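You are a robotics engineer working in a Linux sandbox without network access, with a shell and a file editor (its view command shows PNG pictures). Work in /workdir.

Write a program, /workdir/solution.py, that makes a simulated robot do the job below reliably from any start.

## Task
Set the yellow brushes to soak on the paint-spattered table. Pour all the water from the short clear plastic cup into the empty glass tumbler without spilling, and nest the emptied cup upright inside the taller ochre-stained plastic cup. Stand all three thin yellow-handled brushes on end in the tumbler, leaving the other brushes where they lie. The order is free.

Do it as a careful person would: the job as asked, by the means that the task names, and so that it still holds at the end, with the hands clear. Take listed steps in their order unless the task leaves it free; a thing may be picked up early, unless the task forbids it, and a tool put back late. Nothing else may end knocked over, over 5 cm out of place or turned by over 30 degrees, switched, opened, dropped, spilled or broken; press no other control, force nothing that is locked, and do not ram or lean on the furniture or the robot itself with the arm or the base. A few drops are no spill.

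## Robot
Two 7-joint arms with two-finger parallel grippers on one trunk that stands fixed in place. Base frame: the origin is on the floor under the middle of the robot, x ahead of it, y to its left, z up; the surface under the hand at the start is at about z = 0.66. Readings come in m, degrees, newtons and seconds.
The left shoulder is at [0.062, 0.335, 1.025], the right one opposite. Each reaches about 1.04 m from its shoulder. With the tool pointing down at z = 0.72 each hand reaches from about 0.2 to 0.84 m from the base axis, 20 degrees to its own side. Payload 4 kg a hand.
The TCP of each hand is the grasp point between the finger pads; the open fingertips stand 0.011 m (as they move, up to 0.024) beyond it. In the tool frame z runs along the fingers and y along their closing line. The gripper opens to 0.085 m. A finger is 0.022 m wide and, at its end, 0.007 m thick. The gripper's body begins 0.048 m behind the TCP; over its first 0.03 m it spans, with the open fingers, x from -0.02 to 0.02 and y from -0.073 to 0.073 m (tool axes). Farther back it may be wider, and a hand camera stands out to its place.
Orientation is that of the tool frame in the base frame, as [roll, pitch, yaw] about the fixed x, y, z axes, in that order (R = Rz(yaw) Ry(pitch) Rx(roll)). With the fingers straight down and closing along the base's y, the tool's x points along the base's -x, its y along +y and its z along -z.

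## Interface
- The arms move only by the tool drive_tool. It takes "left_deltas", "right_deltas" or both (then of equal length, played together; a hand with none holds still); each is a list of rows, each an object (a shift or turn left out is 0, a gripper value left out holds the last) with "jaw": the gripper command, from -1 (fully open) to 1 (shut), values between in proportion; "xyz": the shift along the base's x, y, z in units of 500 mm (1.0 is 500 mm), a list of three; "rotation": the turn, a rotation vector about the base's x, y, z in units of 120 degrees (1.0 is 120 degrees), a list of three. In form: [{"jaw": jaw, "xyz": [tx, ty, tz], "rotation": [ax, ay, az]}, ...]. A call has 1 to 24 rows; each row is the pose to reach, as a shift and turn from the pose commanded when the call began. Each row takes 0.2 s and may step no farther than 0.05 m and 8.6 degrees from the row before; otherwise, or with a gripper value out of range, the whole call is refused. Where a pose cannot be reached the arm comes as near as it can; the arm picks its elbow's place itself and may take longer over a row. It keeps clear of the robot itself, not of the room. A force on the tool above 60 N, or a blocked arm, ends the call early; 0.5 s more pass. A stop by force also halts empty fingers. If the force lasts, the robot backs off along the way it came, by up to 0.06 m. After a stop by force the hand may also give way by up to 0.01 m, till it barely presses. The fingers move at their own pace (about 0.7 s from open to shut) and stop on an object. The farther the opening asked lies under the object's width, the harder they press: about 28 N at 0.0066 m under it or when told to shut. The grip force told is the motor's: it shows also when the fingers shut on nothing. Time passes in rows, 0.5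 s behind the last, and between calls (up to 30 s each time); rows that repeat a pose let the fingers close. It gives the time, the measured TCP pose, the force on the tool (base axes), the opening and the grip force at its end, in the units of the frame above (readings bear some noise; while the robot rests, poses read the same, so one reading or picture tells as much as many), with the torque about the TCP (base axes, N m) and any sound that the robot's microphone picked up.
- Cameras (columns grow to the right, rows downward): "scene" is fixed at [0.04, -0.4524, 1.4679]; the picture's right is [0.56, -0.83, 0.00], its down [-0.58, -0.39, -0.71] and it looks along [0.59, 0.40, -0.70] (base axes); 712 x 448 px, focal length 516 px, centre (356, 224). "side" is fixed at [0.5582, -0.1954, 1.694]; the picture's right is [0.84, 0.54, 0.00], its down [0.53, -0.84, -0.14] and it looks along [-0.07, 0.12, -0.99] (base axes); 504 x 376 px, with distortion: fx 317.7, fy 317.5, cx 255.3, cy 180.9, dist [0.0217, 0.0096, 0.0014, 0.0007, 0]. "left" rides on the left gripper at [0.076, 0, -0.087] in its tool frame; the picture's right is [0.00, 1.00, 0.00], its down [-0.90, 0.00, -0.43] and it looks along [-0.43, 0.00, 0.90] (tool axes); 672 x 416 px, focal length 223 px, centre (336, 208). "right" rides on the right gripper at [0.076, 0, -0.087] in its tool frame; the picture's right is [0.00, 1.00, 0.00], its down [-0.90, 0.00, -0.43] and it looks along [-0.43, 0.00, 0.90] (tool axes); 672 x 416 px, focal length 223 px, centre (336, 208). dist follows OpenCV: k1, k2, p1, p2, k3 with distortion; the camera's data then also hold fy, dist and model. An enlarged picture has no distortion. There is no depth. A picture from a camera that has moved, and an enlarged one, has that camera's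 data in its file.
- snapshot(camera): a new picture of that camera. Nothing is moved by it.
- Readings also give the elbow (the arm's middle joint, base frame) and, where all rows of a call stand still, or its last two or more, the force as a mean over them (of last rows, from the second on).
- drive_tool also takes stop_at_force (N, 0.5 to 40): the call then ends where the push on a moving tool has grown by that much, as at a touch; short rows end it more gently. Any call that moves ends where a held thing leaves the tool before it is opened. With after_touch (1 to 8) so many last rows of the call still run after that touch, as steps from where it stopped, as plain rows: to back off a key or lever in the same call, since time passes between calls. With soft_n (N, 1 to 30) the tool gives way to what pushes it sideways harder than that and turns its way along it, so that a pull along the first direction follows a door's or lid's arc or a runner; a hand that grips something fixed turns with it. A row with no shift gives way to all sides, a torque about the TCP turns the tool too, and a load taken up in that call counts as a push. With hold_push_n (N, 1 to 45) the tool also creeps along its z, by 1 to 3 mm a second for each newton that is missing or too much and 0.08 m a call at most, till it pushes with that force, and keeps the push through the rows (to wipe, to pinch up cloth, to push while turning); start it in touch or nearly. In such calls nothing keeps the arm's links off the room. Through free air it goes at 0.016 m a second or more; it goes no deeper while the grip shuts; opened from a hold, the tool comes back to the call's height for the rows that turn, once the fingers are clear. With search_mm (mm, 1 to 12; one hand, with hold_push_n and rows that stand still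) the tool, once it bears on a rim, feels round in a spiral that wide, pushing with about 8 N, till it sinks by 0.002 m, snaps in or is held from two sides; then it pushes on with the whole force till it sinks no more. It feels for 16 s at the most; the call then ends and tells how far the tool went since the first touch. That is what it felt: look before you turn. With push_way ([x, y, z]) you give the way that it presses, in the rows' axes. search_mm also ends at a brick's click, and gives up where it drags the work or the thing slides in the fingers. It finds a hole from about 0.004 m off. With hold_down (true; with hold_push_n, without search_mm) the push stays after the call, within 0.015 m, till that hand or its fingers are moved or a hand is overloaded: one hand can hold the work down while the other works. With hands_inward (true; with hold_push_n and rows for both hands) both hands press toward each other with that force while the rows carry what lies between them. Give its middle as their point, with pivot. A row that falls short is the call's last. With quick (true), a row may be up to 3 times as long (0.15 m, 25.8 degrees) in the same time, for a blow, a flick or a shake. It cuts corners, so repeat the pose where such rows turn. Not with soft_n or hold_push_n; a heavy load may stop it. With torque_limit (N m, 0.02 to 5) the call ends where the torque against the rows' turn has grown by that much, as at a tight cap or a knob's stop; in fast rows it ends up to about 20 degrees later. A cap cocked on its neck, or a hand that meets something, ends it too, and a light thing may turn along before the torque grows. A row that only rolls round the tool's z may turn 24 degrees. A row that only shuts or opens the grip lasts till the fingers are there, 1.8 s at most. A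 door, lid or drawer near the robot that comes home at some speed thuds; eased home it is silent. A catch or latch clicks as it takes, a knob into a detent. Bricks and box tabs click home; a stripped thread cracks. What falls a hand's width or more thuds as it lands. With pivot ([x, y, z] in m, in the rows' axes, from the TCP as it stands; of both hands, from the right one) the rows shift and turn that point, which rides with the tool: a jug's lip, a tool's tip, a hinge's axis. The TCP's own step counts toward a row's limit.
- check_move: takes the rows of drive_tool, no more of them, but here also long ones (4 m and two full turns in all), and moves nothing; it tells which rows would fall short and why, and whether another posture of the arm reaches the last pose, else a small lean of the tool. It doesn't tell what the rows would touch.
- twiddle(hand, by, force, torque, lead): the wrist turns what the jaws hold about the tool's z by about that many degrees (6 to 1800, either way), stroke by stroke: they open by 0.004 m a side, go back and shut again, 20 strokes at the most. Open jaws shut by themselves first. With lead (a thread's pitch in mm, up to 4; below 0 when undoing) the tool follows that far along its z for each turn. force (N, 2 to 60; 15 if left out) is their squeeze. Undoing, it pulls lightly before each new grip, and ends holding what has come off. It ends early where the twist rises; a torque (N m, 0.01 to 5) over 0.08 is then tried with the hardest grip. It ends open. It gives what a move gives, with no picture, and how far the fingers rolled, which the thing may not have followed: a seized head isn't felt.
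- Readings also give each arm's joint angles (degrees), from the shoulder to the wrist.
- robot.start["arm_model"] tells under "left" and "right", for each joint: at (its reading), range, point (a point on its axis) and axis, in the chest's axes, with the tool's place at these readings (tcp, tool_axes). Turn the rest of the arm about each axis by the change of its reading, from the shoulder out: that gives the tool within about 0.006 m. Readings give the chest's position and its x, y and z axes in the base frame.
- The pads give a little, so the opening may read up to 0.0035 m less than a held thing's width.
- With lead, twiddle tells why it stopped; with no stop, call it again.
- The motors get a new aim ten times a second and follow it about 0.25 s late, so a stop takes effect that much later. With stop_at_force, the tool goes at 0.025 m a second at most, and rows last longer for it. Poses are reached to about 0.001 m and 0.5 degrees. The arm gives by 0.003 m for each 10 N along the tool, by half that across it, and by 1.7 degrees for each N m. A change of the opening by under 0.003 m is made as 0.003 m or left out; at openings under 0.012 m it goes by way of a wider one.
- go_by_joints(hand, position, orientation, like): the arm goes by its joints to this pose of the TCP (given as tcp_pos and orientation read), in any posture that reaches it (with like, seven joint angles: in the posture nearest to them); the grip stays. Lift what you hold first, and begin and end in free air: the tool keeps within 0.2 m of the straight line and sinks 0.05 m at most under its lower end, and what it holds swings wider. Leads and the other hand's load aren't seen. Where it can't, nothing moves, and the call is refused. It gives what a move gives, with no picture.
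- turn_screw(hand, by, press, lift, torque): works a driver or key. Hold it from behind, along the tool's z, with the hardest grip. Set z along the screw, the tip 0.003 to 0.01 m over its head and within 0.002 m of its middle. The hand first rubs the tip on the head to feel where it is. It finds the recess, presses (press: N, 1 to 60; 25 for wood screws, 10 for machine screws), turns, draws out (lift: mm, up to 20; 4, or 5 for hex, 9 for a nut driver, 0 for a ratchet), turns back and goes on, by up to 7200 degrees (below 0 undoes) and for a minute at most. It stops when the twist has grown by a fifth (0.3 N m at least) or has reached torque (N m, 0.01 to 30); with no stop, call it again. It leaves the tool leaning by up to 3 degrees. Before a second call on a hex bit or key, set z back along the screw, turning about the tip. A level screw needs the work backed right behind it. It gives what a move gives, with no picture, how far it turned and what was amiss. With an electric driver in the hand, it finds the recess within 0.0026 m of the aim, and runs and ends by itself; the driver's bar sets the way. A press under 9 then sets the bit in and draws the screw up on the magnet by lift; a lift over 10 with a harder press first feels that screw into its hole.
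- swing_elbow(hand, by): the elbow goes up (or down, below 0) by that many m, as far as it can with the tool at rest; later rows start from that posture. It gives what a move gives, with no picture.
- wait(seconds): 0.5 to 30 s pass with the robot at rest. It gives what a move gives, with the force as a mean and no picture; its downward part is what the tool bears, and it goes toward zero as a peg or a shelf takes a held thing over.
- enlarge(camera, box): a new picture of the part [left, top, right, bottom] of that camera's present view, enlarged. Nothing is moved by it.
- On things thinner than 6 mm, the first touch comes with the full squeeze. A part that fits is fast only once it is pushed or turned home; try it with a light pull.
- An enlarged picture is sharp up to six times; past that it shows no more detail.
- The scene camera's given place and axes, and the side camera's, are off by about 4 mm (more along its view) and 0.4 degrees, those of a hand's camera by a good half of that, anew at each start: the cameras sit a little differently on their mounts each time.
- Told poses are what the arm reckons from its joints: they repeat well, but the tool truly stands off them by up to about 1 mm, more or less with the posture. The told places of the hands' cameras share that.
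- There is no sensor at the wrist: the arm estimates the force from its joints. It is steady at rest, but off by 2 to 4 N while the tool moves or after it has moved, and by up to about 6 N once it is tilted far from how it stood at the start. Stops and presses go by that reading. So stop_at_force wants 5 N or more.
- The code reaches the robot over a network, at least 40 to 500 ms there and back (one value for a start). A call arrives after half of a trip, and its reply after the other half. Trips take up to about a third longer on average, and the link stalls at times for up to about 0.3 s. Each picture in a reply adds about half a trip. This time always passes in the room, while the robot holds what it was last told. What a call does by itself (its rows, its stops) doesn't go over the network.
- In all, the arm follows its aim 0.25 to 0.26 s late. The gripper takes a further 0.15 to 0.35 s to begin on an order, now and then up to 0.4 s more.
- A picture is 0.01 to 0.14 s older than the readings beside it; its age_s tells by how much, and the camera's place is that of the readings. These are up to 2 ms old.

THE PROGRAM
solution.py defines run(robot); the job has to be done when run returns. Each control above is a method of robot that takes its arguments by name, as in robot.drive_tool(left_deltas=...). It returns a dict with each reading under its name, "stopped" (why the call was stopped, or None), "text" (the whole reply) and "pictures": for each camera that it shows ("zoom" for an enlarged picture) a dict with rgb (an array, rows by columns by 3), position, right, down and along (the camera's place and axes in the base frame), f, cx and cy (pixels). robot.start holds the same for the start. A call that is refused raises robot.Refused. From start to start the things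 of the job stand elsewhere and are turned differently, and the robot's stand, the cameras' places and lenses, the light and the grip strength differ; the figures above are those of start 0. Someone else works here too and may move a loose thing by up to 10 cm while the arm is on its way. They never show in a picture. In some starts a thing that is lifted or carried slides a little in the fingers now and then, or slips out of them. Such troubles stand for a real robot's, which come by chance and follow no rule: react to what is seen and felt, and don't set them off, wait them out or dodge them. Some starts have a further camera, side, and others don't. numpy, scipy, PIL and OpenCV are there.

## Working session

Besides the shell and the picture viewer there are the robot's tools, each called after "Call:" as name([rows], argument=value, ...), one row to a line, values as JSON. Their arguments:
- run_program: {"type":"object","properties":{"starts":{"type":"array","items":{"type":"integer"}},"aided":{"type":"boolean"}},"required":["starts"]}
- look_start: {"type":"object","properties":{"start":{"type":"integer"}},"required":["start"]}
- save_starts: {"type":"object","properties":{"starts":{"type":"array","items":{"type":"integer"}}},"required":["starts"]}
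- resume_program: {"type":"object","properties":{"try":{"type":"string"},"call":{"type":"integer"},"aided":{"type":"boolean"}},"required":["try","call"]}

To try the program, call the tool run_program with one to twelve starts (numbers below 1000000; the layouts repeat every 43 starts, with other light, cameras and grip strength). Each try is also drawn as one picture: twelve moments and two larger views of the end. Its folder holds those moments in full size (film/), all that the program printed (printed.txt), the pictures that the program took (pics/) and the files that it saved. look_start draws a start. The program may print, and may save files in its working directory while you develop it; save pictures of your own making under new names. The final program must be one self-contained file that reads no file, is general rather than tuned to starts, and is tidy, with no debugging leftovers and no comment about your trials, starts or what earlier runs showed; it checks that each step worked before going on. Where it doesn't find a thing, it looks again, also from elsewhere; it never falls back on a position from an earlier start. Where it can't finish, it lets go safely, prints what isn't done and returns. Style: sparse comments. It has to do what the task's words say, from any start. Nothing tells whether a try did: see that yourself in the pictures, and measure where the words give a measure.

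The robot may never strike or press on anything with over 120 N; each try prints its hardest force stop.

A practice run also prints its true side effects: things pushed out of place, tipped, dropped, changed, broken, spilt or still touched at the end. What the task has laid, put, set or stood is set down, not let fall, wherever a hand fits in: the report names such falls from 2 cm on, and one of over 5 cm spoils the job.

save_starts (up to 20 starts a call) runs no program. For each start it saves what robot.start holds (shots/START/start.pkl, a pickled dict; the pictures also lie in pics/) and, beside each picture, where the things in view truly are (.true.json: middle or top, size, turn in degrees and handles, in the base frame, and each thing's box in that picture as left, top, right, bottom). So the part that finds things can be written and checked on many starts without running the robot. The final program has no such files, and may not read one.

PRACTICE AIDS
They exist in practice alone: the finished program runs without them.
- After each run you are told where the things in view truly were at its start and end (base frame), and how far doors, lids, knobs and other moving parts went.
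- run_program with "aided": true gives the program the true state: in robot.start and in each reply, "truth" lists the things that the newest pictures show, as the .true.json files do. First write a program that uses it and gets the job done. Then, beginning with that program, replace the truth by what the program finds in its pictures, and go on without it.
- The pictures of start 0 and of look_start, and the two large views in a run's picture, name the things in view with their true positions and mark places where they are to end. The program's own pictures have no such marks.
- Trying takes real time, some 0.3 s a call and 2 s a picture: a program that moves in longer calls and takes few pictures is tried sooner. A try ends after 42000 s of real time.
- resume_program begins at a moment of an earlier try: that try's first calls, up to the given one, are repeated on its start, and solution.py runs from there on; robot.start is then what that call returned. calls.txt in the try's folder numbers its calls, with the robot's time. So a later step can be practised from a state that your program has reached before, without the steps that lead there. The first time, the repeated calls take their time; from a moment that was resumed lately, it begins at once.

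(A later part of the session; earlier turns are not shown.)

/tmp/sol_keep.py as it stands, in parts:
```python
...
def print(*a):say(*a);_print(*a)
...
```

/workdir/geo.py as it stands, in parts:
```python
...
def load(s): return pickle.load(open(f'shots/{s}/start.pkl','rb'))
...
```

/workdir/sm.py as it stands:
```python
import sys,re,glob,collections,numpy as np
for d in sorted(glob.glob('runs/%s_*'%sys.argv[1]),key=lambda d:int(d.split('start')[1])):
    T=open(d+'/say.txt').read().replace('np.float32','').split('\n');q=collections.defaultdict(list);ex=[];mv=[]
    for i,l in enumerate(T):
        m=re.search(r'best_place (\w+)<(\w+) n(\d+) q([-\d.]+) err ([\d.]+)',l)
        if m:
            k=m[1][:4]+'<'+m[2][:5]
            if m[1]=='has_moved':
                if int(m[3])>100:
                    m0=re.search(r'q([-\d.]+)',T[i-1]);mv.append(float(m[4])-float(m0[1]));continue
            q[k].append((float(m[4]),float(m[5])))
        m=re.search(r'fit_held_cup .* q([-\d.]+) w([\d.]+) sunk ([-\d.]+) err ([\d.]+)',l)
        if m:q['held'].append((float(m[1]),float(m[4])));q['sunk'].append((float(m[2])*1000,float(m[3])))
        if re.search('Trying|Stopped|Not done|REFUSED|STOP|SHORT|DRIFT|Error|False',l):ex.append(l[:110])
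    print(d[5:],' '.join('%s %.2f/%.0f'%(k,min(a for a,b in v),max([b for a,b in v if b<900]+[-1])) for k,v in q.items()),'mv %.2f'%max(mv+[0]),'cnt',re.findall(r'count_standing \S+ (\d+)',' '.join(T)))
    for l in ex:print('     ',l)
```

View /workdir/runs/043_start188/film.png

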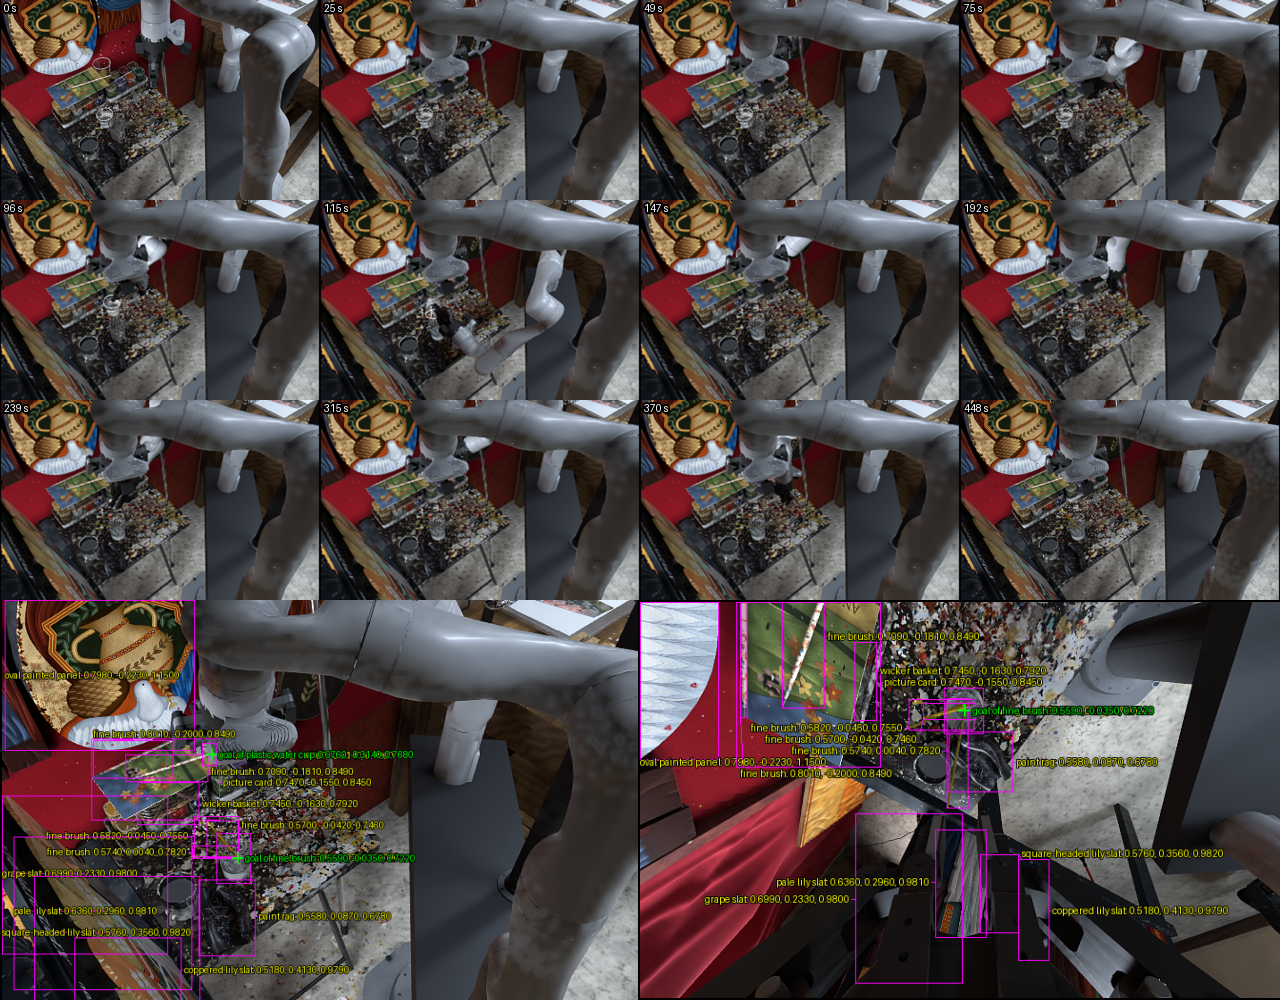

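Call:
run_program(starts=[194,195,196,197,198,199,200,201,202,203,204,215], aided=true)

```text
start 194: the program ran to its end; ended at 348 s after 246 calls; force stops 0; side effects: none; picture: runs/044_start194/film.png
truly, at the start (base frame, m): plastic water cup middle [0.593, -0.257, 0.699], turned 129.0 degrees; brush glass middle [0.508, -0.161, 0.71], turned 114.0 degrees; ochre-stained cup middle [0.675, -0.456, 0.796], turned -135.0 degrees; fine brush middle [0.391, -0.169, 0.663], turned 40.0 degrees; fine brush middle [0.368, -0.252, 0.663], turned 48.0 degrees; fine brush middle [0.447, -0.308, 0.663], turned -126.0 degrees; grape slat middle [0.699, 0.092, 0.98], turned -45.0 degrees; pale lily slat middle [0.636, 0.154, 0.981], turned -45.0 degrees; square-headed lily slat middle [0.576, 0.215, 0.982], turned -45.0 degrees; waterfall panel middle [0.536, -0.628, 1.274], turned -135.0 degrees; coppered lily slat middle [0.518, 0.272, 0.979], turned -45.0 degrees; water lily slat middle [0.462, 0.328, 0.979], turned -45.0 degrees; dark green pot lid middle [0.512, -0.543, 0.736], turned -137.0 degrees; round painted panel middle [0.434, -0.74, 0.82], turned -135.0 degrees; red ochre pot lid middle [0.554, -0.501, 0.736], turned -134.0 degrees; paint rag middle [0.558, -0.055, 0.678], its own corners [[0.489, -0.007, 0.658], [0.566, -0.122, 0.662], [0.615, -0.106, 0.664], [0.547, 0.01, 0.661]], 35% lying open
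truly, at the end (base frame, m): plastic water cup middle [0.675, -0.457, 0.808], turned 56.0 degrees; brush glass middle [0.508, -0.161, 0.71], turned 114.0 degrees; ochre-stained cup middle [0.675, -0.456, 0.796], turned -135.0 degrees; fine brush middle [0.52, -0.121, 0.784], turned -102.0 degrees; fine brush middle [0.532, -0.158, 0.754], turned -157.0 degrees; fine brush middle [0.486, -0.159, 0.745], turned -43.0 degrees; fine brush middle [0.709, -0.323, 0.849], turned 32.0 degrees; oval painted panel middle [0.798, -0.365, 1.15], turned -135.0 degrees; picture card middle [0.747, -0.297, 0.845], turned -135.0 degrees; square-headed lily slat middle [0.576, 0.215, 0.982], turned -45.0 degrees; pale lily slat middle [0.636, 0.154, 0.981], turned -45.0 degrees; fine brush middle [0.801, -0.342, 0.849], turned 44.0 degrees; wicker basket middle [0.745, -0.304, 0.792], turned -133.0 degrees; coppered lily slat middle [0.518, 0.272, 0.979], turned -45.0 degrees; green earth pot lid middle [0.638, -0.417, 0.736], turned -133.0 degrees; dark blue pot lid middle [0.692, -0.363, 0.736], turned -137.0 degrees
Done: pouring the water
Done: nesting the cup
Done: standing the brushes

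start 195: the program ran to its end; ended at 460 s after 290 calls; force stops 0; side effects: none; picture: runs/044_start195/film.png
truly, at the start (base frame, m): plastic water cup middle [0.622, -0.127, 0.699], turned -135.0 degrees; brush glass middle [0.559, -0.035, 0.71], turned -135.0 degrees; ochre-stained cup middle [0.675, -0.315, 0.796], turned -135.0 degrees; fine brush middle [0.402, -0.067, 0.663], turned 35.0 degrees; fine brush middle [0.407, -0.138, 0.663], turned -135.0 degrees; fine brush middle [0.477, -0.211, 0.663], turned -174.0 degrees; waterfall panel middle [0.536, -0.487, 1.274], turned -135.0 degrees; pale lily slat middle [0.636, 0.296, 0.981], turned -45.0 degrees; grape slat middle [0.699, 0.233, 0.98], turned -45.0 degrees; square-headed lily slat middle [0.576, 0.356, 0.982], turned -45.0 degrees; dark green pot lid middle [0.512, -0.402, 0.736], turned -137.0 degrees; coppered lily slat middle [0.518, 0.413, 0.979], turned -45.0 degrees; red ochre pot lid middle [0.554, -0.36, 0.736], turned -134.0 degrees; fine brush middle [0.591, -0.347, 0.742], turned 50.0 degrees; round painted panel middle [0.434, -0.598, 0.82], turned -135.0 degrees; burnt umber pot lid middle [0.554, -0.444, 0.736], turned -134.0 degrees
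truly, at the end (base frame, m): plastic water cup middle [0.675, -0.314, 0.8], turned -136.0 degrees; brush glass middle [0.559, -0.035, 0.71], turned -135.0 degrees; ochre-stained cup middle [0.675, -0.314, 0.796], turned -136.0 degrees; fine brush middle [0.589, -0.006, 0.782], turned -131.0 degrees; fine brush middle [0.573, -0.055, 0.754], turned 133.0 degrees; fine brush middle [0.566, -0.039, 0.748], turned 171.0 degrees; square-headed lily slat middle [0.576, 0.356, 0.982], turned -45.0 degrees; grape slat middle [0.699, 0.233, 0.98], turned -45.0 degrees; pale lily slat middle [0.636, 0.296, 0.981], turned -45.0 degrees; coppered lily slat middle [0.518, 0.413, 0.979], turned -45.0 degrees; fine brush middle [0.709, -0.181, 0.849], turned 32.0 degrees; picture card middle [0.747, -0.155, 0.845], turned -135.0 degrees; oval painted panel middle [0.798, -0.223, 1.15], turned -135.0 degrees; water lily slat middle [0.462, 0.469, 0.979], turned -45.0 degrees; paint rag middle [0.558, 0.087, 0.678], its own corners [[0.489, 0.135, 0.658], [0.566, 0.02, 0.662], [0.615, 0.035, 0.664], [0.547, 0.152, 0.661]], 35% lying open; wicker basket middle [0.745, -0.163, 0.792], turned -133.0 degrees
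Trying again: a brush isn't where it was
Trying again: stopped in row 5 (right hand): the held thing left the tool; the commanded pose is now the measured one
Done: pouring the water
Done: nesting the cup
Done: standing the brushes

start 196: the program ran to its end; ended at 364 s after 249 calls; force stops 0; side effects: none; picture: runs/044_start196/film.png
truly, at the start (base frame, m): plastic water cup middle [0.587, -0.163, 0.699], turned -135.0 degrees; brush glass middle [0.523, -0.071, 0.71], turned -135.0 degrees; ochre-stained cup middle [0.64, -0.35, 0.796], turned -135.0 degrees; fine brush middle [0.341, -0.133, 0.663], turned 53.0 degrees; fine brush middle [0.404, -0.187, 0.663], turned 41.0 degrees; fine brush middle [0.453, -0.234, 0.663], turned -119.0 degrees; waterfall panel middle [0.5, -0.522, 1.274], turned -135.0 degrees; grape slat middle [0.663, 0.198, 0.98], turned -45.0 degrees; pale lily slat middle [0.601, 0.261, 0.981], turned -45.0 degrees; square-headed lily slat middle [0.541, 0.321, 0.982], turned -45.0 degrees; coppered lily slat middle [0.483, 0.378, 0.979], turned -45.0 degrees; oval painted panel middle [0.763, -0.259, 1.15], turned -135.0 degrees; fine brush middle [0.674, -0.217, 0.849], turned 32.0 degrees; picture card middle [0.711, -0.191, 0.845], turned -135.0 degrees; rinsing mug middle [0.625, 0.045, 0.696], turned 90.0 degrees; water lily slat middle [0.427, 0.434, 0.979], turned -45.0 degrees
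truly, at the end (base frame, m): plastic water cup middle [0.639, -0.35, 0.809], turned 176.0 degrees; brush glass middle [0.523, -0.071, 0.71], turned -135.0 degrees; ochre-stained cup middle [0.64, -0.35, 0.796], turned -136.0 degrees; fine brush middle [0.565, -0.076, 0.782], turned 170.0 degrees; fine brush middle [0.539, -0.063, 0.757], turned -161.0 degrees; fine brush middle [0.537, -0.073, 0.747], turned -154.0 degrees; grape slat middle [0.663, 0.198, 0.98], turned -45.0 degrees; square-headed lily slat middle [0.541, 0.321, 0.982], turned -45.0 degrees; coppered lily slat middle [0.483, 0.378, 0.979], turned -45.0 degrees; fine brush middle [0.674, -0.217, 0.849], turned 32.0 degrees; pale lily slat middle [0.601, 0.261, 0.981], turned -45.0 degrees; water lily slat middle [0.427, 0.434, 0.979], turned -45.0 degrees; oval painted panel middle [0.763, -0.259, 1.15], turned -135.0 degrees; picture card middle [0.711, -0.191, 0.845], turned -135.0 degrees; laurel slat middle [0.372, 0.488, 0.976], turned -45.0 degrees; wicker basket middle [0.71, -0.198, 0.792], turned -133.0 degrees
Done: pouring the water
Done: nesting the cup
Done: standing the brushes

start 197: the program ran to its end; ended at 456 s after 295 calls; force stops 0; side effects: none; picture: runs/044_start197/film.png
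truly, at the start (base frame, m): plastic water cup middle [0.622, -0.127, 0.699], turned -135.0 degrees; brush glass middle [0.559, -0.035, 0.71], turned -135.0 degrees; ochre-stained cup middle [0.675, -0.315, 0.796], turned -135.0 degrees; fine brush middle [0.368, -0.085, 0.663], turned -135.0 degrees; fine brush middle [0.407, -0.138, 0.663], turned -135.0 degrees; fine brush middle [0.453, -0.184, 0.663], turned -135.0 degrees; grape slat middle [0.699, 0.233, 0.98], turned -45.0 degrees; pale lily slat middle [0.636, 0.296, 0.981], turned -45.0 degrees; waterfall panel middle [0.536, -0.487, 1.274], turned -135.0 degrees; square-headed lily slat middle [0.576, 0.356, 0.982], turned -45.0 degrees; coppered lily slat middle [0.518, 0.413, 0.979], turned -45.0 degrees; fine brush middle [0.709, -0.181, 0.849], turned 32.0 degrees; picture card middle [0.747, -0.156, 0.845], turned -135.0 degrees; oval painted panel middle [0.798, -0.223, 1.15], turned -135.0 degrees; paint rag middle [0.558, 0.086, 0.678], its own corners [[0.489, 0.134, 0.658], [0.566, 0.02, 0.662], [0.615, 0.035, 0.664], [0.547, 0.151, 0.661]], 35% lying open; rinsing mug middle [0.66, 0.08, 0.696], turned 90.0 degrees
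truly, at the end (base frame, m): plastic water cup middle [0.676, -0.315, 0.8], turned -166.0 degrees; brush glass middle [0.559, -0.035, 0.71], turned -135.0 degrees; ochre-stained cup middle [0.676, -0.315, 0.796], turned -136.0 degrees; fine brush middle [0.59, -0.006, 0.784], turned -138.0 degrees; fine brush middle [0.556, -0.011, 0.754], turned -97.0 degrees; fine brush middle [0.567, -0.055, 0.745], turned 149.0 degrees; square-headed lily slat middle [0.576, 0.356, 0.982], turned -45.0 degrees; coppered lily slat middle [0.518, 0.413, 0.979], turned -45.0 degrees; pale lily slat middle [0.636, 0.296, 0.981], turned -45.0 degrees; grape slat middle [0.699, 0.233, 0.98], turned -45.0 degrees; water lily slat middle [0.462, 0.469, 0.979], turned -45.0 degrees; fine brush middle [0.709, -0.181, 0.849], turned 32.0 degrees; picture card middle [0.747, -0.156, 0.845], turned -135.0 degrees; oval painted panel middle [0.798, -0.223, 1.15], turned -135.0 degrees; laurel slat middle [0.407, 0.524, 0.976], turned -45.0 degrees; paint rag middle [0.558, 0.086, 0.678], its own corners [[0.489, 0.134, 0.658], [0.566, 0.02, 0.662], [0.615, 0.035, 0.664], [0.547, 0.151, 0.661]], 35% lying open
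Trying again: stopped (right hand): the held thing left the tool; the commanded pose is now the measured one
Trying again: stopped in row 7 (right hand): the held thing left the tool; the commanded pose is now the measured one
Done: pouring the water
Done: nesting the cup
Done: standing the brushes

start 198: the program ran to its end; ended at 344 s after 244 calls; force stops 0; side effects: none; picture: runs/044_start198/film.png
truly, at the start (base frame, m): plastic water cup middle [0.693, -0.198, 0.699], turned -135.0 degrees; brush glass middle [0.651, -0.102, 0.71], turned -167.0 degrees; ochre-stained cup middle [0.746, -0.385, 0.796], turned -135.0 degrees; fine brush middle [0.436, -0.182, 0.663], turned -140.0 degrees; fine brush middle [0.555, -0.228, 0.663], turned -138.0 degrees; fine brush middle [0.542, -0.3, 0.663], turned -142.0 degrees; waterfall panel middle [0.606, -0.557, 1.274], turned -135.0 degrees; pale lily slat middle [0.707, 0.225, 0.981], turned -45.0 degrees; square-headed lily slat middle [0.647, 0.285, 0.982], turned -45.0 degrees; grape slat middle [0.769, 0.163, 0.98], turned -45.0 degrees; dark green pot lid middle [0.583, -0.472, 0.736], turned -137.0 degrees; red ochre pot lid middle [0.625, -0.43, 0.736], turned -134.0 degrees; coppered lily slat middle [0.589, 0.343, 0.979], turned -45.0 degrees; fine brush middle [0.662, -0.418, 0.742], turned 50.0 degrees; violet pot lid middle [0.667, -0.388, 0.736], turned -136.0 degrees; fine brush middle [0.78, -0.252, 0.849], turned 32.0 degrees
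truly, at the end (base frame, m): plastic water cup middle [0.747, -0.385, 0.809], turned -178.0 degrees; brush glass middle [0.651, -0.102, 0.71], turned -167.0 degrees; ochre-stained cup middle [0.746, -0.385, 0.796], turned -135.0 degrees; fine brush middle [0.681, -0.073, 0.782], turned -138.0 degrees; fine brush middle [0.658, -0.086, 0.758], turned -110.0 degrees; fine brush middle [0.661, -0.112, 0.747], turned 172.0 degrees; oval painted panel middle [0.869, -0.294, 1.15], turned -135.0 degrees; fine brush middle [0.78, -0.252, 0.849], turned 32.0 degrees; picture card middle [0.817, -0.226, 0.845], turned -135.0 degrees; square-headed lily slat middle [0.647, 0.285, 0.982], turned -45.0 degrees; coppered lily slat middle [0.589, 0.343, 0.979], turned -45.0 degrees; pale lily slat middle [0.707, 0.225, 0.981], turned -45.0 degrees; fine brush middle [0.872, -0.271, 0.849], turned 44.0 degrees; water lily slat middle [0.533, 0.399, 0.979], turned -45.0 degrees; wicker basket middle [0.816, -0.234, 0.792], turned -133.0 degrees; grape slat middle [0.769, 0.163, 0.98], turned -45.0 degrees
Done: pouring the water
Done: nesting the cup
Done: standing the brushes

start 199: the program ran to its end; ended at 426 s after 286 calls; force stops 0; side effects: none; picture: runs/044_start199/film.png
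truly, at the start (base frame, m): plastic water cup middle [0.622, -0.127, 0.699], turned -135.0 degrees; brush glass middle [0.559, -0.035, 0.71], turned -135.0 degrees; ochre-stained cup middle [0.675, -0.315, 0.796], turned -135.0 degrees; fine brush middle [0.372, -0.1, 0.663], turned 31.0 degrees; fine brush middle [0.407, -0.138, 0.663], turned -135.0 degrees; fine brush middle [0.482, -0.188, 0.663], turned 97.0 degrees; waterfall panel middle [0.536, -0.487, 1.274], turned -135.0 degrees; round painted panel middle [0.434, -0.598, 0.82], turned -135.0 degrees; oval painted panel middle [0.798, -0.223, 1.15], turned -135.0 degrees; dark green pot lid middle [0.512, -0.402, 0.736], turned -137.0 degrees; red ochre pot lid middle [0.554, -0.36, 0.736], turned -134.0 degrees; burnt umber pot lid middle [0.554, -0.444, 0.736], turned -134.0 degrees; fine brush middle [0.601, -0.399, 0.742], turned 51.0 degrees; fine brush middle [0.591, -0.347, 0.742], turned 50.0 degrees; crimson pot lid middle [0.596, -0.402, 0.736], turned -135.0 degrees; violet pot lid middle [0.596, -0.318, 0.736], turned -136.0 degrees
truly, at the end (base frame, m): plastic water cup middle [0.675, -0.314, 0.809], turned -149.0 degrees; brush glass middle [0.559, -0.035, 0.71], turned -135.0 degrees; ochre-stained cup middle [0.675, -0.315, 0.796], turned -135.0 degrees; fine brush middle [0.601, -0.041, 0.782], turned 171.0 degrees; fine brush middle [0.57, -0.012, 0.756], turned -142.0 degrees; fine brush middle [0.553, -0.015, 0.745], turned -109.0 degrees; oval painted panel middle [0.798, -0.223, 1.15], turned -135.0 degrees; fine brush middle [0.709, -0.181, 0.849], turned 32.0 degrees; grape slat middle [0.699, 0.233, 0.98], turned -45.0 degrees; picture card middle [0.747, -0.155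, 0.845], turned -135.0 degrees; pale lily slat middle [0.636, 0.296, 0.981], turned -45.0 degrees; square-headed lily slat middle [0.576, 0.356, 0.982], turned -45.0 degrees; fine brush middle [0.801, -0.2, 0.849], turned 44.0 degrees; wicker basket middle [0.745, -0.163, 0.792], turned -133.0 degrees; coppered lily slat middle [0.518, 0.413, 0.979], turned -45.0 degrees; dark blue pot lid middle [0.692, -0.221, 0.736], turned -137.0 degrees
Trying again: a brush isn't where it was
Trying again: a brush isn't where it was
Done: pouring the water
Done: nesting the cup
Done: standing the brushes

start 200: the program ran to its end; ended at 424 s after 264 calls; force stops 0; side effects: none; picture: runs/044_start200/film.png
truly, at the start (base frame, m): plastic water cup middle [0.63, 0.25, 0.699], turned -90.0 degrees; brush glass middle [0.498, 0.234, 0.71], turned 152.0 degrees; ochre-stained cup middle [0.8, 0.155, 0.796], turned -90.0 degrees; fine brush middle [0.42, 0.1, 0.663], turned -90.0 degrees; fine brush middle [0.479, 0.068, 0.663], turned -107.0 degrees; fine brush middle [0.597, 0.104, 0.663], turned -109.0 degrees; grape slat middle [0.429, 0.559, 0.98], turned 0.0 degrees; pale lily slat middle [0.341, 0.559, 0.981], turned 0.0 degrees; square-headed lily slat middle [0.256, 0.559, 0.982], turned 0.0 degrees; coppered lily slat middle [0.174, 0.559, 0.979], turned 0.0 degrees; water lily slat middle [0.095, 0.559, 0.979], turned 0.0 degrees; rinsing mug middle [0.51, 0.424, 0.696], turned 135.0 degrees; picture card middle [0.738, 0.318, 0.845], turned -90.0 degrees; fine brush middle [0.73, 0.273, 0.849], turned 77.0 degrees; paint rag middle [0.433, 0.356, 0.678], its own corners [[0.351, 0.341, 0.658], [0.487, 0.314, 0.662], [0.51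, 0.36, 0.664], [0.38, 0.394, 0.661]], 35% lying open; oval painted panel middle [0.822, 0.306, 1.15], turned -90.0 degrees
truly, at the end (base frame, m): plastic water cup middle [0.801, 0.154, 0.808], turned -40.0 degrees; brush glass middle [0.498, 0.234, 0.71], turned 152.0 degrees; ochre-stained cup middle [0.8, 0.154, 0.796], turned -89.0 degrees; fine brush middle [0.502, 0.276, 0.783], turned -92.0 degrees; fine brush middle [0.507, 0.25, 0.757], turned -119.0 degrees; fine brush middle [0.494, 0.238, 0.749], turned -60.0 degrees; oval painted panel middle [0.822, 0.306, 1.15], turned -90.0 degrees; fine brush middle [0.73, 0.273, 0.849], turned 77.0 degrees; grape slat middle [0.429, 0.559, 0.98], turned 0.0 degrees; picture card middle [0.738, 0.318, 0.845], turned -90.0 degrees; pale lily slat middle [0.341, 0.559, 0.981], turned 0.0 degrees; fine brush middle [0.808, 0.325, 0.849], turned 89.0 degrees; wicker basket middle [0.742, 0.312, 0.792], turned -88.0 degrees; waterfall panel middle [0.823, -0.066, 1.274], turned -90.0 degrees; square-headed lily slat middle [0.256, 0.559, 0.982], turned 0.0 degrees; dark blue pot lid middle [0.746, 0.233, 0.736], turned -92.0 degrees
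Done: pouring the water
Done: nesting the cup
Done: standing the brushes

start 201: the program ran to its end; ended at 392 s after 248 calls; force stops 0; side effects: none; picture: runs/044_start201/film.png
truly, at the start (base frame, m): plastic water cup middle [0.542, -0.184, 0.699], turned 51.0 degrees; brush glass middle [0.488, -0.106, 0.71], turned -135.0 degrees; ochre-stained cup middle [0.605, -0.385, 0.796], turned -135.0 degrees; fine brush middle [0.332, -0.12, 0.663], turned 33.0 degrees; fine brush middle [0.336, -0.209, 0.663], turned -135.0 degrees; fine brush middle [0.396, -0.246, 0.663], turned 50.0 degrees; waterfall panel middle [0.465, -0.557, 1.274], turned -135.0 degrees; grape slat middle [0.628, 0.163, 0.98], turned -45.0 degrees; pale lily slat middle [0.566, 0.225, 0.981], turned -45.0 degrees; oval painted panel middle [0.728, -0.294, 1.15], turned -135.0 degrees; fine brush middle [0.638, -0.252, 0.849], turned 32.0 degrees; fine brush middle [0.521, -0.418, 0.742], turned 50.0 degrees; red ochre pot lid middle [0.483, -0.43, 0.736], turned -134.0 degrees; square-headed lily slat middle [0.506, 0.285, 0.982], turned -45.0 degrees; violet pot lid middle [0.525, -0.388, 0.736], turned -136.0 degrees; fine brush middle [0.53, -0.47, 0.742], turned 51.0 degrees
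truly, at the end (base frame, m): plastic water cup middle [0.605, -0.385, 0.8], turned -76.0 degrees; brush glass middle [0.488, -0.106, 0.71], turned -135.0 degrees; ochre-stained cup middle [0.605, -0.385, 0.796], turned -136.0 degrees; fine brush middle [0.501, -0.066, 0.782], turned -106.0 degrees; fine brush middle [0.497, -0.09, 0.757], turned -128.0 degrees; fine brush middle [0.479, -0.099, 0.748], turned -68.0 degrees; fine brush middle [0.656, -0.249, 0.849], turned 29.0 degrees; oval painted panel middle [0.728, -0.294, 1.15], turned -135.0 degrees; picture card middle [0.696, -0.225, 0.845], turned -138.0 degrees; green earth pot lid middle [0.567, -0.346, 0.736], turned -133.0 degrees; violet pot lid middle [0.525, -0.388, 0.736], turned -136.0 degrees; wicker basket middle [0.675, -0.234, 0.792], turned -133.0 degrees; pale lily slat middle [0.566, 0.225, 0.981], turned -45.0 degrees; dark blue pot lid middle [0.621, -0.292, 0.736], turned -137.0 degrees; fine brush middle [0.521, -0.418, 0.742], turned 50.0 degrees; grape slat middle [0.628, 0.163, 0.98], turned -45.0 degrees
Done: pouring the water
Done: nesting the cup
Done: standing the brushes

start 202: the program ran to its end; ended at 422 s after 270 calls; force stops 0; side effects: none; picture: runs/044_start202/film.png
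truly, at the start (base frame, m): plastic water cup middle [0.658, -0.233, 0.699], turned -135.0 degrees; brush glass middle [0.555, -0.117, 0.71], turned 130.0 degrees; ochre-stained cup middle [0.711, -0.421, 0.796], turned -135.0 degrees; fine brush middle [0.403, -0.191, 0.663], turned -135.0 degrees; fine brush middle [0.439, -0.214, 0.663], turned -123.0 degrees; fine brush middle [0.532, -0.289, 0.663], turned 13.0 degrees; pale lily slat middle [0.672, 0.19, 0.981], turned -45.0 degrees; waterfall panel middle [0.571, -0.593, 1.274], turned -135.0 degrees; square-headed lily slat middle [0.612, 0.25, 0.982], turned -45.0 degrees; grape slat middle [0.734, 0.127, 0.98], turned -45.0 degrees; coppered lily slat middle [0.554, 0.307, 0.979], turned -45.0 degrees; water lily slat middle [0.498, 0.363, 0.979], turned -45.0 degrees; round painted panel middle [0.469, -0.704, 0.82], turned -135.0 degrees; dark green pot lid middle [0.547, -0.508, 0.736], turned -137.0 degrees; laurel slat middle [0.443, 0.417, 0.976], turned -45.0 degrees; red ochre pot lid middle [0.589, -0.466, 0.736], turned -134.0 degrees
truly, at the end (base frame, m): plastic water cup middle [0.711, -0.421, 0.8], turned 166.0 degrees; brush glass middle [0.555, -0.117, 0.71], turned 130.0 degrees; ochre-stained cup middle [0.711, -0.421, 0.796], turned -134.0 degrees; fine brush middle [0.597, -0.115, 0.782], turned -180.0 degrees; fine brush middle [0.555, -0.092, 0.754], turned -110.0 degrees; fine brush middle [0.553, -0.103, 0.745], turned -94.0 degrees; fine brush middle [0.744, -0.287, 0.849], turned 32.0 degrees; oval painted panel middle [0.834, -0.329, 1.15], turned -135.0 degrees; picture card middle [0.782, -0.262, 0.845], turned -135.0 degrees; square-headed lily slat middle [0.612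, 0.25, 0.982], turned -45.0 degrees; coppered lily slat middle [0.554, 0.307, 0.979], turned -45.0 degrees; pale lily slat middle [0.672, 0.19, 0.981], turned -45.0 degrees; water lily slat middle [0.498, 0.363, 0.979], turned -45.0 degrees; fine brush middle [0.837, -0.306, 0.849], turned 44.0 degrees; wicker basket middle [0.781, -0.269, 0.792], turned -133.0 degrees; green earth pot lid middle [0.673, -0.382, 0.736], turned -133.0 degrees
Trying again: a brush isn't where it was
Done: pouring the water
Done: nesting the cup
Done: standing the brushes

start 203: the program ran to its end; ended at 438 s after 265 calls; force stops 0; side effects: none; picture: runs/044_start203/film.png
truly, at the start (base frame, m): plastic water cup middle [0.622, -0.127, 0.699], turned -135.0 degrees; brush glass middle [0.559, -0.035, 0.71], turned -135.0 degrees; ochre-stained cup middle [0.675, -0.315, 0.796], turned -135.0 degrees; fine brush middle [0.405, -0.062, 0.663], turned -125.0 degrees; fine brush middle [0.452, -0.136, 0.663], turned 40.0 degrees; fine brush middle [0.48, -0.176, 0.663], turned 59.0 degrees; waterfall panel middle [0.536, -0.487, 1.274], turned -135.0 degrees; round painted panel middle [0.434, -0.598, 0.82], turned -135.0 degrees; dark green pot lid middle [0.512, -0.402, 0.736], turned -137.0 degrees; burnt umber pot lid middle [0.554, -0.444, 0.736], turned -134.0 degrees; red ochre pot lid middle [0.554, -0.36, 0.736], turned -134.0 degrees; fine brush middle [0.601, -0.399, 0.742], turned 51.0 degrees; oval painted panel middle [0.798, -0.223, 1.15], turned -135.0 degrees; crimson pot lid middle [0.596, -0.402, 0.736], turned -135.0 degrees; fine brush middle [0.591, -0.347, 0.742], turned 50.0 degrees; pale lily slat middle [0.636, 0.296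, 0.981], turned -45.0 degrees
truly, at the end (base frame, m): plastic water cup middle [0.675, -0.314, 0.8], turned -135.0 degrees; brush glass middle [0.559, -0.035, 0.71], turned -135.0 degrees; ochre-stained cup middle [0.675, -0.314, 0.796], turned -135.0 degrees; fine brush middle [0.589, -0.006, 0.782], turned -133.0 degrees; fine brush middle [0.577, -0.035, 0.757], turned -173.0 degrees; fine brush middle [0.563, -0.04, 0.749], turned 154.0 degrees; grape slat middle [0.699, 0.233, 0.98], turned -45.0 degrees; square-headed lily slat middle [0.576, 0.356, 0.982], turned -45.0 degrees; fine brush middle [0.709, -0.181, 0.849], turned 32.0 degrees; pale lily slat middle [0.636, 0.296, 0.981], turned -45.0 degrees; oval painted panel middle [0.798, -0.223, 1.15], turned -135.0 degrees; picture card middle [0.747, -0.156, 0.845], turned -135.0 degrees; coppered lily slat middle [0.518, 0.413, 0.979], turned -45.0 degrees; water lily slat middle [0.462, 0.469, 0.979], turned -45.0 degrees; wicker basket middle [0.745, -0.163, 0.792], turned -133.0 degrees; fine brush middle [0.801, -0.2, 0.849], turned 44.0 degrees
Trying again: a brush isn't where it was
Done: pouring the water
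Done: nesting the cup
Done: standing the brushes

start 204: the program ran to its end; ended at 442 s after 247 calls; force stops 0; side effects: none; picture: runs/044_start204/film.png
truly, at the start (base frame, m): plastic water cup middle [0.569, 0.255, 0.699], turned 97.0 degrees; brush glass middle [0.476, 0.259, 0.71], turned 85.0 degrees; ochre-stained cup middle [0.8, 0.155, 0.796], turned -90.0 degrees; fine brush middle [0.42, 0.1, 0.663], turned -90.0 degrees; fine brush middle [0.485, 0.09, 0.663], turned -90.0 degrees; fine brush middle [0.523, 0.069, 0.663], turned -98.0 degrees; grape slat middle [0.429, 0.559, 0.98], turned 0.0 degrees; pale lily slat middle [0.341, 0.559, 0.981], turned 0.0 degrees; square-headed lily slat middle [0.256, 0.559, 0.982], turned 0.0 degrees; coppered lily slat middle [0.174, 0.559, 0.979], turned 0.0 degrees; oval painted panel middle [0.822, 0.306, 1.15], turned -90.0 degrees; waterfall panel middle [0.823, -0.066, 1.274], turned -90.0 degrees; water lily slat middle [0.095, 0.559, 0.979], turned 0.0 degrees; fine brush middle [0.73, 0.273, 0.849], turned 77.0 degrees; picture card middle [0.738, 0.318, 0.845], turned -90.0 degrees; dark green pot lid middle [0.746, -0.022, 0.736], turned -92.0 degrees
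truly, at the end (base frame, m): plastic water cup middle [0.8, 0.155, 0.809], turned 46.0 degrees; brush glass middle [0.476, 0.259, 0.71], turned 85.0 degrees; ochre-stained cup middle [0.8, 0.155, 0.796], turned -90.0 degrees; fine brush middle [0.498, 0.296, 0.782], turned -121.0 degrees; fine brush middle [0.48, 0.276, 0.757], turned -98.0 degrees; fine brush middle [0.494, 0.247, 0.745], turned -175.0 degrees; fine brush middle [0.73, 0.273, 0.849], turned 77.0 degrees; picture card middle [0.738, 0.318, 0.845], turned -90.0 degrees; oval painted panel middle [0.822, 0.306, 1.15], turned -90.0 degrees; waterfall panel middle [0.823, -0.066, 1.274], turned -90.0 degrees; green earth pot lid middle [0.746, 0.156, 0.736], turned -88.0 degrees; wicker basket middle [0.742, 0.312, 0.792], turned -88.0 degrees; violet pot lid middle [0.746, 0.097, 0.736], turned -91.0 degrees; dark blue pot lid middle [0.746, 0.233, 0.736], turned -92.0 degrees; fine brush middle [0.808, 0.325, 0.849], turned 89.0 degrees; grape slat middle [0.429, 0.559, 0.98], turned 0.0 degrees
Done: pouring the water
Done: nesting the cup
Done: standing the brushes

start 215: the program ran to its end; ended at 369 s after 249 calls; force stops 0; side effects: none; picture: runs/044_start215/film.png
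truly, at the start (base frame, m): plastic water cup middle [0.658, -0.163, 0.699], turned -135.0 degrees; brush glass middle [0.594, -0.071, 0.71], turned -135.0 degrees; ochre-stained cup middle [0.711, -0.35, 0.796], turned -135.0 degrees; fine brush middle [0.439, -0.105, 0.663], turned -136.0 degrees; fine brush middle [0.453, -0.196, 0.663], turned 23.0 degrees; fine brush middle [0.533, -0.237, 0.663], turned 26.0 degrees; waterfall panel middle [0.571, -0.522, 1.274], turned -135.0 degrees; grape slat middle [0.734, 0.198, 0.98], turned -45.0 degrees; pale lily slat middle [0.672, 0.261, 0.981], turned -45.0 degrees; square-headed lily slat middle [0.612, 0.321, 0.982], turned -45.0 degrees; coppered lily slat middle [0.554, 0.378, 0.979], turned -45.0 degrees; dark green pot lid middle [0.547, -0.437, 0.736], turned -137.0 degrees; red ochre pot lid middle [0.589, -0.395, 0.736], turned -134.0 degrees; fine brush middle [0.627, -0.382, 0.742], turned 50.0 degrees; oval painted panel middle [0.834, -0.258, 1.15], turned -135.0 degrees; violet pot lid middle [0.631, -0.353, 0.736], turned -136.0 degrees
truly, at the end (base frame, m): plastic water cup middle [0.711, -0.35, 0.807], turned -173.0 degrees; brush glass middle [0.594, -0.071, 0.71], turned -135.0 degrees; ochre-stained cup middle [0.711, -0.35, 0.796], turned -135.0 degrees; fine brush middle [0.623, -0.039, 0.783], turned -126.0 degrees; fine brush middle [0.619, -0.075, 0.755], turned -170.0 degrees; fine brush middle [0.605, -0.087, 0.744], turned 154.0 degrees; square-headed lily slat middle [0.612, 0.321, 0.982], turned -45.0 degrees; coppered lily slat middle [0.554, 0.378, 0.979], turned -45.0 degrees; pale lily slat middle [0.672, 0.261, 0.981], turned -45.0 degrees; water lily slat middle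 [0.498, 0.434, 0.979], turned -45.0 degrees; grape slat middle [0.734, 0.198, 0.98], turned -45.0 degrees; fine brush middle [0.745, -0.216, 0.849], turned 32.0 degrees; picture card middle [0.782, -0.191, 0.845], turned -135.0 degrees; laurel slat middle [0.443, 0.488, 0.976], turned -45.0 degrees; oval painted panel middle [0.834, -0.258, 1.15], turned -135.0 degrees; paint rag middle [0.593, 0.051, 0.678], its own corners [[0.524, 0.099, 0.658], [0.602, -0.016, 0.662], [0.651, 0.0, 0.664], [0.582, 0.116, 0.661]], 35% lying open
Done: pouring the water
Done: nesting the cup
Done: standing the brushes
```

```bash
cd /workdir && python sm.py 044 | grep -v "go_by_joints" | cut -c1-260; cat > t73.py <<'E'
import sys,pickle,numpy as np
L=pickle.load(open('runs/%s/log.pkl'%sys.argv[1],'rb'))
for i,e in enumerate(L[:int(sys.argv[2])]):
    T={t['name']:t for t in e['truth']}
    c=T.get('picture card');u=T.get('plastic water cup')
    print(i,'%.0f'%e['t'],e['hand'],e['tag'][:2],c and np.round(c['centre'],3),u and np.round(u['centre'],3))
E
python t73.py 044_start201 36
```

```text
044_start194 loca<prepa 0.54/2 loca<pick_ 0.55/1 pick<empty 0.55/0 has_<pick_ 1.20/2 held 0.56/2 sunk 8.40/2 has_<bring 1.10/2 has_<nest 0.52/2 sees<empty 0.64/3 has_<surve 0.78/3 has_<stand 0.81/3 mv 0.00 cnt ['3']
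      26 DRIFT 0.00040000000000001146
044_start195 loca<prepa 0.59/2 loca<pick_ 0.59/1 pick<empty 0.52/1 has_<pick_ 1.21/1 held 0.50/2 sunk 7.20/2 has_<bring 1.05/1 has_<nest 0.59/2 sees<empty 0.64/3 has_<surve 0.75/6 has_<stand 0.79/4 mv 0.00 cnt ['3']
      32 DRIFT 0.0005000000000000004
      220 confirm 0.265 0.170 False
      222 Trying again: a brush isn't where it was
      320 STOP drive_tool stopped in row 5 (right hand): the held thing left the tool; the commanded pose is now the
      327 Trying again: stopped in row 5 (right hand): the held thing left the tool; the commanded pose is now the m
      439 SHORT ['stand_brush'] [-1.6  0.6 -3.1] [ 0.   0.9 -0.3] [ 61.  65.   4. 117. 116.  75.  -3.]
      443 SHORT ['stand_brush'] [ 1.2 -0.1  3.6] [-0.2 -0.9  0. ] [ 66.  62.   0. 122. 110.  77.  -3.]
044_start196 loca<prepa 0.61/2 loca<pick_ 0.61/1 pick<empty 0.53/0 has_<pick_ 1.24/1 held 0.57/2 sunk 8.40/-0 has_<bring 1.18/1 has_<nest 0.53/2 sees<empty 0.65/1 has_<surve 0.88/1 has_<stand 0.91/1 mv 0.00 cnt ['3']
044_start197 loca<prepa 0.60/2 loca<pick_ 0.60/0 pick<empty 0.55/1 has_<pick_ 1.21/1 held 0.55/2 sunk 6.80/3 has_<bring 1.03/2 has_<nest 0.53/0 sees<empty 0.63/4 has_<surve 0.83/3 has_<stand 0.83/3 mv 0.00 cnt ['3']
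      363 Trying again: stopped (right hand): the held thing left the tool; the commanded pose is now the measured o
      387 STOP drive_tool stopped in row 7 (right hand): the held thing left the tool; the commanded pose is now the
      394 Trying again: stopped in row 7 (right hand): the held thing left the tool; the commanded pose is now the m
044_start198 loca<prepa 0.61/1 loca<pick_ 0.61/1 pick<empty 0.53/1 has_<pick_ 1.21/2 held 0.57/1 sunk 8.10/2 has_<bring 1.11/2 has_<nest 0.47/2 sees<empty 0.65/2 has_<surve 0.81/3 has_<stand 0.83/2 mv 0.00 cnt ['3']
044_start199 loca<prepa 0.60/3 loca<pick_ 0.60/1 pick<empty 0.54/1 has_<pick_ 1.25/3 held 0.52/2 sunk 7.60/2 has_<bring 1.08/3 has_<nest 0.53/1 sees<empty 0.67/3 has_<surve 0.89/3 has_<stand 0.99/3 mv 0.00 cnt ['3']
      197 confirm 0.258 0.170 False
      198 Trying again: a brush isn't where it was
      226 confirm 0.258 0.170 False
      228 Trying again: a brush isn't where it was
044_start200 loca<prepa 0.60/1 loca<pick_ 0.59/1 pick<empty 0.59/1 has_<pick_ 0.98/2 held 0.55/4 sunk 7.50/4 has_<bring 0.94/2 has_<nest 0.61/2 sees<empty 0.65/2 has_<surve 0.72/5 has_<stand 0.35/5 mv 0.11 cnt ['3']
044_start201 loca<prepa 0.60/1 loca<pick_ 0.60/1 pick<empty 0.35/3 has_<pick_ 1.31/2 held 0.50/1 sunk 8.40/0 has_<bring 1.18/2 has_<nest 0.54/1 sees<empty 0.65/2 has_<surve 0.90/2 has_<stand 0.91/2 mv 0.00 cnt ['4']
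044_start202 loca<prepa 0.58/1 loca<pick_ 0.58/0 pick<empty 0.43/1 has_<pick_ 1.19/1 held 0.57/3 sunk 8.80/1 has_<bring 1.14/1 has_<nest 0.48/1 sees<empty 0.63/4 has_<surve 0.90/3 has_<stand 0.94/4 mv 0.00 cnt ['3']
      214 confirm 0.259 0.170 False
      216 Trying again: a brush isn't where it was
044_start203 loca<prepa 0.60/3 loca<pick_ 0.59/1 pick<empty 0.55/1 has_<pick_ 1.19/2 held 0.50/3 sunk 7.40/0 has_<bring 1.00/2 has_<nest 0.54/2 sees<empty 0.64/4 has_<surve 0.80/6 has_<stand 0.83/5 mv 0.00 cnt ['3']
      25 DRIFT 0.0010000000000000009
      363 confirm 0.167 0.125 False
      365 Trying again: a brush isn't where it was
044_start204 loca<prepa 0.60/2 loca<pick_ 0.61/1 pick<empty 0.57/1 has_<pick_ 0.70/2 held 0.46/2 sunk 8.10/2 has_<bring 1.00/2 has_<nest 0.58/2 sees<empty 0.65/2 has_<surve 0.89/4 has_<stand 0.65/4 mv 0.00 cnt ['3']
044_start215 loca<prepa 0.58/1 loca<pick_ 0.58/1 pick<empty 0.43/1 has_<pick_ 1.20/1 held 0.59/2 sunk 8.80/-1 has_<bring 1.15/1 has_<nest 0.46/4 sees<empty 0.64/4 has_<surve 0.76/5 has_<stand 0.78/1 mv 0.00 cnt ['3']
0 0 left ['settle_cameras', 'prepare'] None [ 0.542 -0.184  0.699]
1 27 right ['settle_cameras', 'prepare'] [ 0.676 -0.226  0.845] [ 0.542 -0.184  0.699]
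2 32 right ['settle_cameras', 'prepare'] [ 0.676 -0.226  0.845] [ 0.542 -0.184  0.699]
3 41 right ['settle_cameras', 'prepare'] [ 0.676 -0.226  0.845] [ 0.542 -0.184  0.699]
4 52 right ['locate', 'prepare'] [ 0.676 -0.226  0.845] [ 0.542 -0.184  0.699]
5 56 right ['locate', 'prepare'] [ 0.676 -0.226  0.845] [ 0.542 -0.184  0.699]
6 56 left ['locate', 'prepare'] [ 0.676 -0.226  0.845] [ 0.542 -0.184  0.699]
7 58 right ['locate', 'prepare'] [ 0.676 -0.226  0.845] [ 0.542 -0.184  0.699]
8 58 left ['locate', 'prepare'] [ 0.676 -0.226  0.845] [ 0.542 -0.184  0.699]
9 61 right ['locate', 'pick_cup'] [ 0.676 -0.226  0.845] [ 0.542 -0.184  0.699]
10 61 left ['locate', 'pick_cup'] [ 0.676 -0.226  0.845] [ 0.542 -0.184  0.699]
11 78 right ['pick_cup', 'empty_and_nest'] [ 0.683 -0.225  0.845] [ 0.542 -0.184  0.699]
12 78 left ['has_moved', 'pick_cup'] [ 0.683 -0.225  0.845] [ 0.542 -0.184  0.699]
13 81 right ['pick_cup', 'empty_and_nest'] None [ 0.542 -0.184  0.699]
14 81 left ['has_moved', 'pick_cup'] None [ 0.542 -0.184  0.699]
15 85 right ['check_cup', 'pick_cup'] None [ 0.542 -0.183  0.7  ]
16 88 right ['check_cup', 'pick_cup'] None [ 0.542 -0.183  0.722]
17 91 right ['check_cup', 'pick_cup'] [ 0.696 -0.225  0.845] [ 0.531 -0.172  0.814]
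18 101 right ['check_cup', 'bring_cup_over'] [ 0.696 -0.225  0.845] [ 0.5   -0.151  0.81 ]
19 101 left ['has_moved', 'bring_cup_over'] [ 0.696 -0.225  0.845] [ 0.5   -0.151  0.81 ]
20 105 right ['check_cup', 'pour'] [ 0.696 -0.225  0.845] [ 0.503 -0.159  0.813]
21 108 right ['check_cup', 'pour'] [ 0.696 -0.225  0.845] [ 0.504 -0.164  0.787]
22 111 right ['check_cup', 'pour'] None [ 0.505 -0.167  0.783]
23 114 right ['check_cup', 'pour'] [ 0.696 -0.225  0.845] [ 0.505 -0.167  0.789]
24 117 right ['check_cup', 'pour'] [ 0.696 -0.225  0.845] [ 0.504 -0.163  0.802]
25 120 right ['check_cup', 'pour'] [ 0.696 -0.225  0.845] [ 0.502 -0.157  0.813]
26 122 right ['check_cup', 'pour'] [ 0.696 -0.225  0.845] [ 0.499 -0.148  0.822]
27 125 right ['check_cup', 'pour'] [ 0.696 -0.225  0.845] [ 0.496 -0.137  0.829]
28 141 right ['check_cup', 'nest'] [ 0.696 -0.225  0.845] [ 0.499 -0.151  0.809]
29 157 right ['check_cup', 'nest'] [ 0.696 -0.225  0.845] [ 0.503 -0.286  0.913]
30 157 right ['has_moved', 'nest'] [ 0.696 -0.225  0.845] [ 0.503 -0.286  0.913]
31 157 left ['has_moved', 'nest'] [ 0.696 -0.225  0.845] [ 0.503 -0.286  0.913]
32 160 right ['check_cup', 'nest'] [ 0.696 -0.225  0.845] [ 0.582 -0.364  0.905]
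33 162 right ['check_cup', 'nest'] [ 0.696 -0.225  0.845] [ 0.591 -0.372  0.889]
34 182 right ['sees_nested', 'empty_and_nest'] [ 0.696 -0.225  0.845] [ 0.605 -0.385  0.8  ]
35 185 left ['has_moved', 'survey'] [ 0.696 -0.225  0.845] [ 0.605 -0.385  0.8  ]
```

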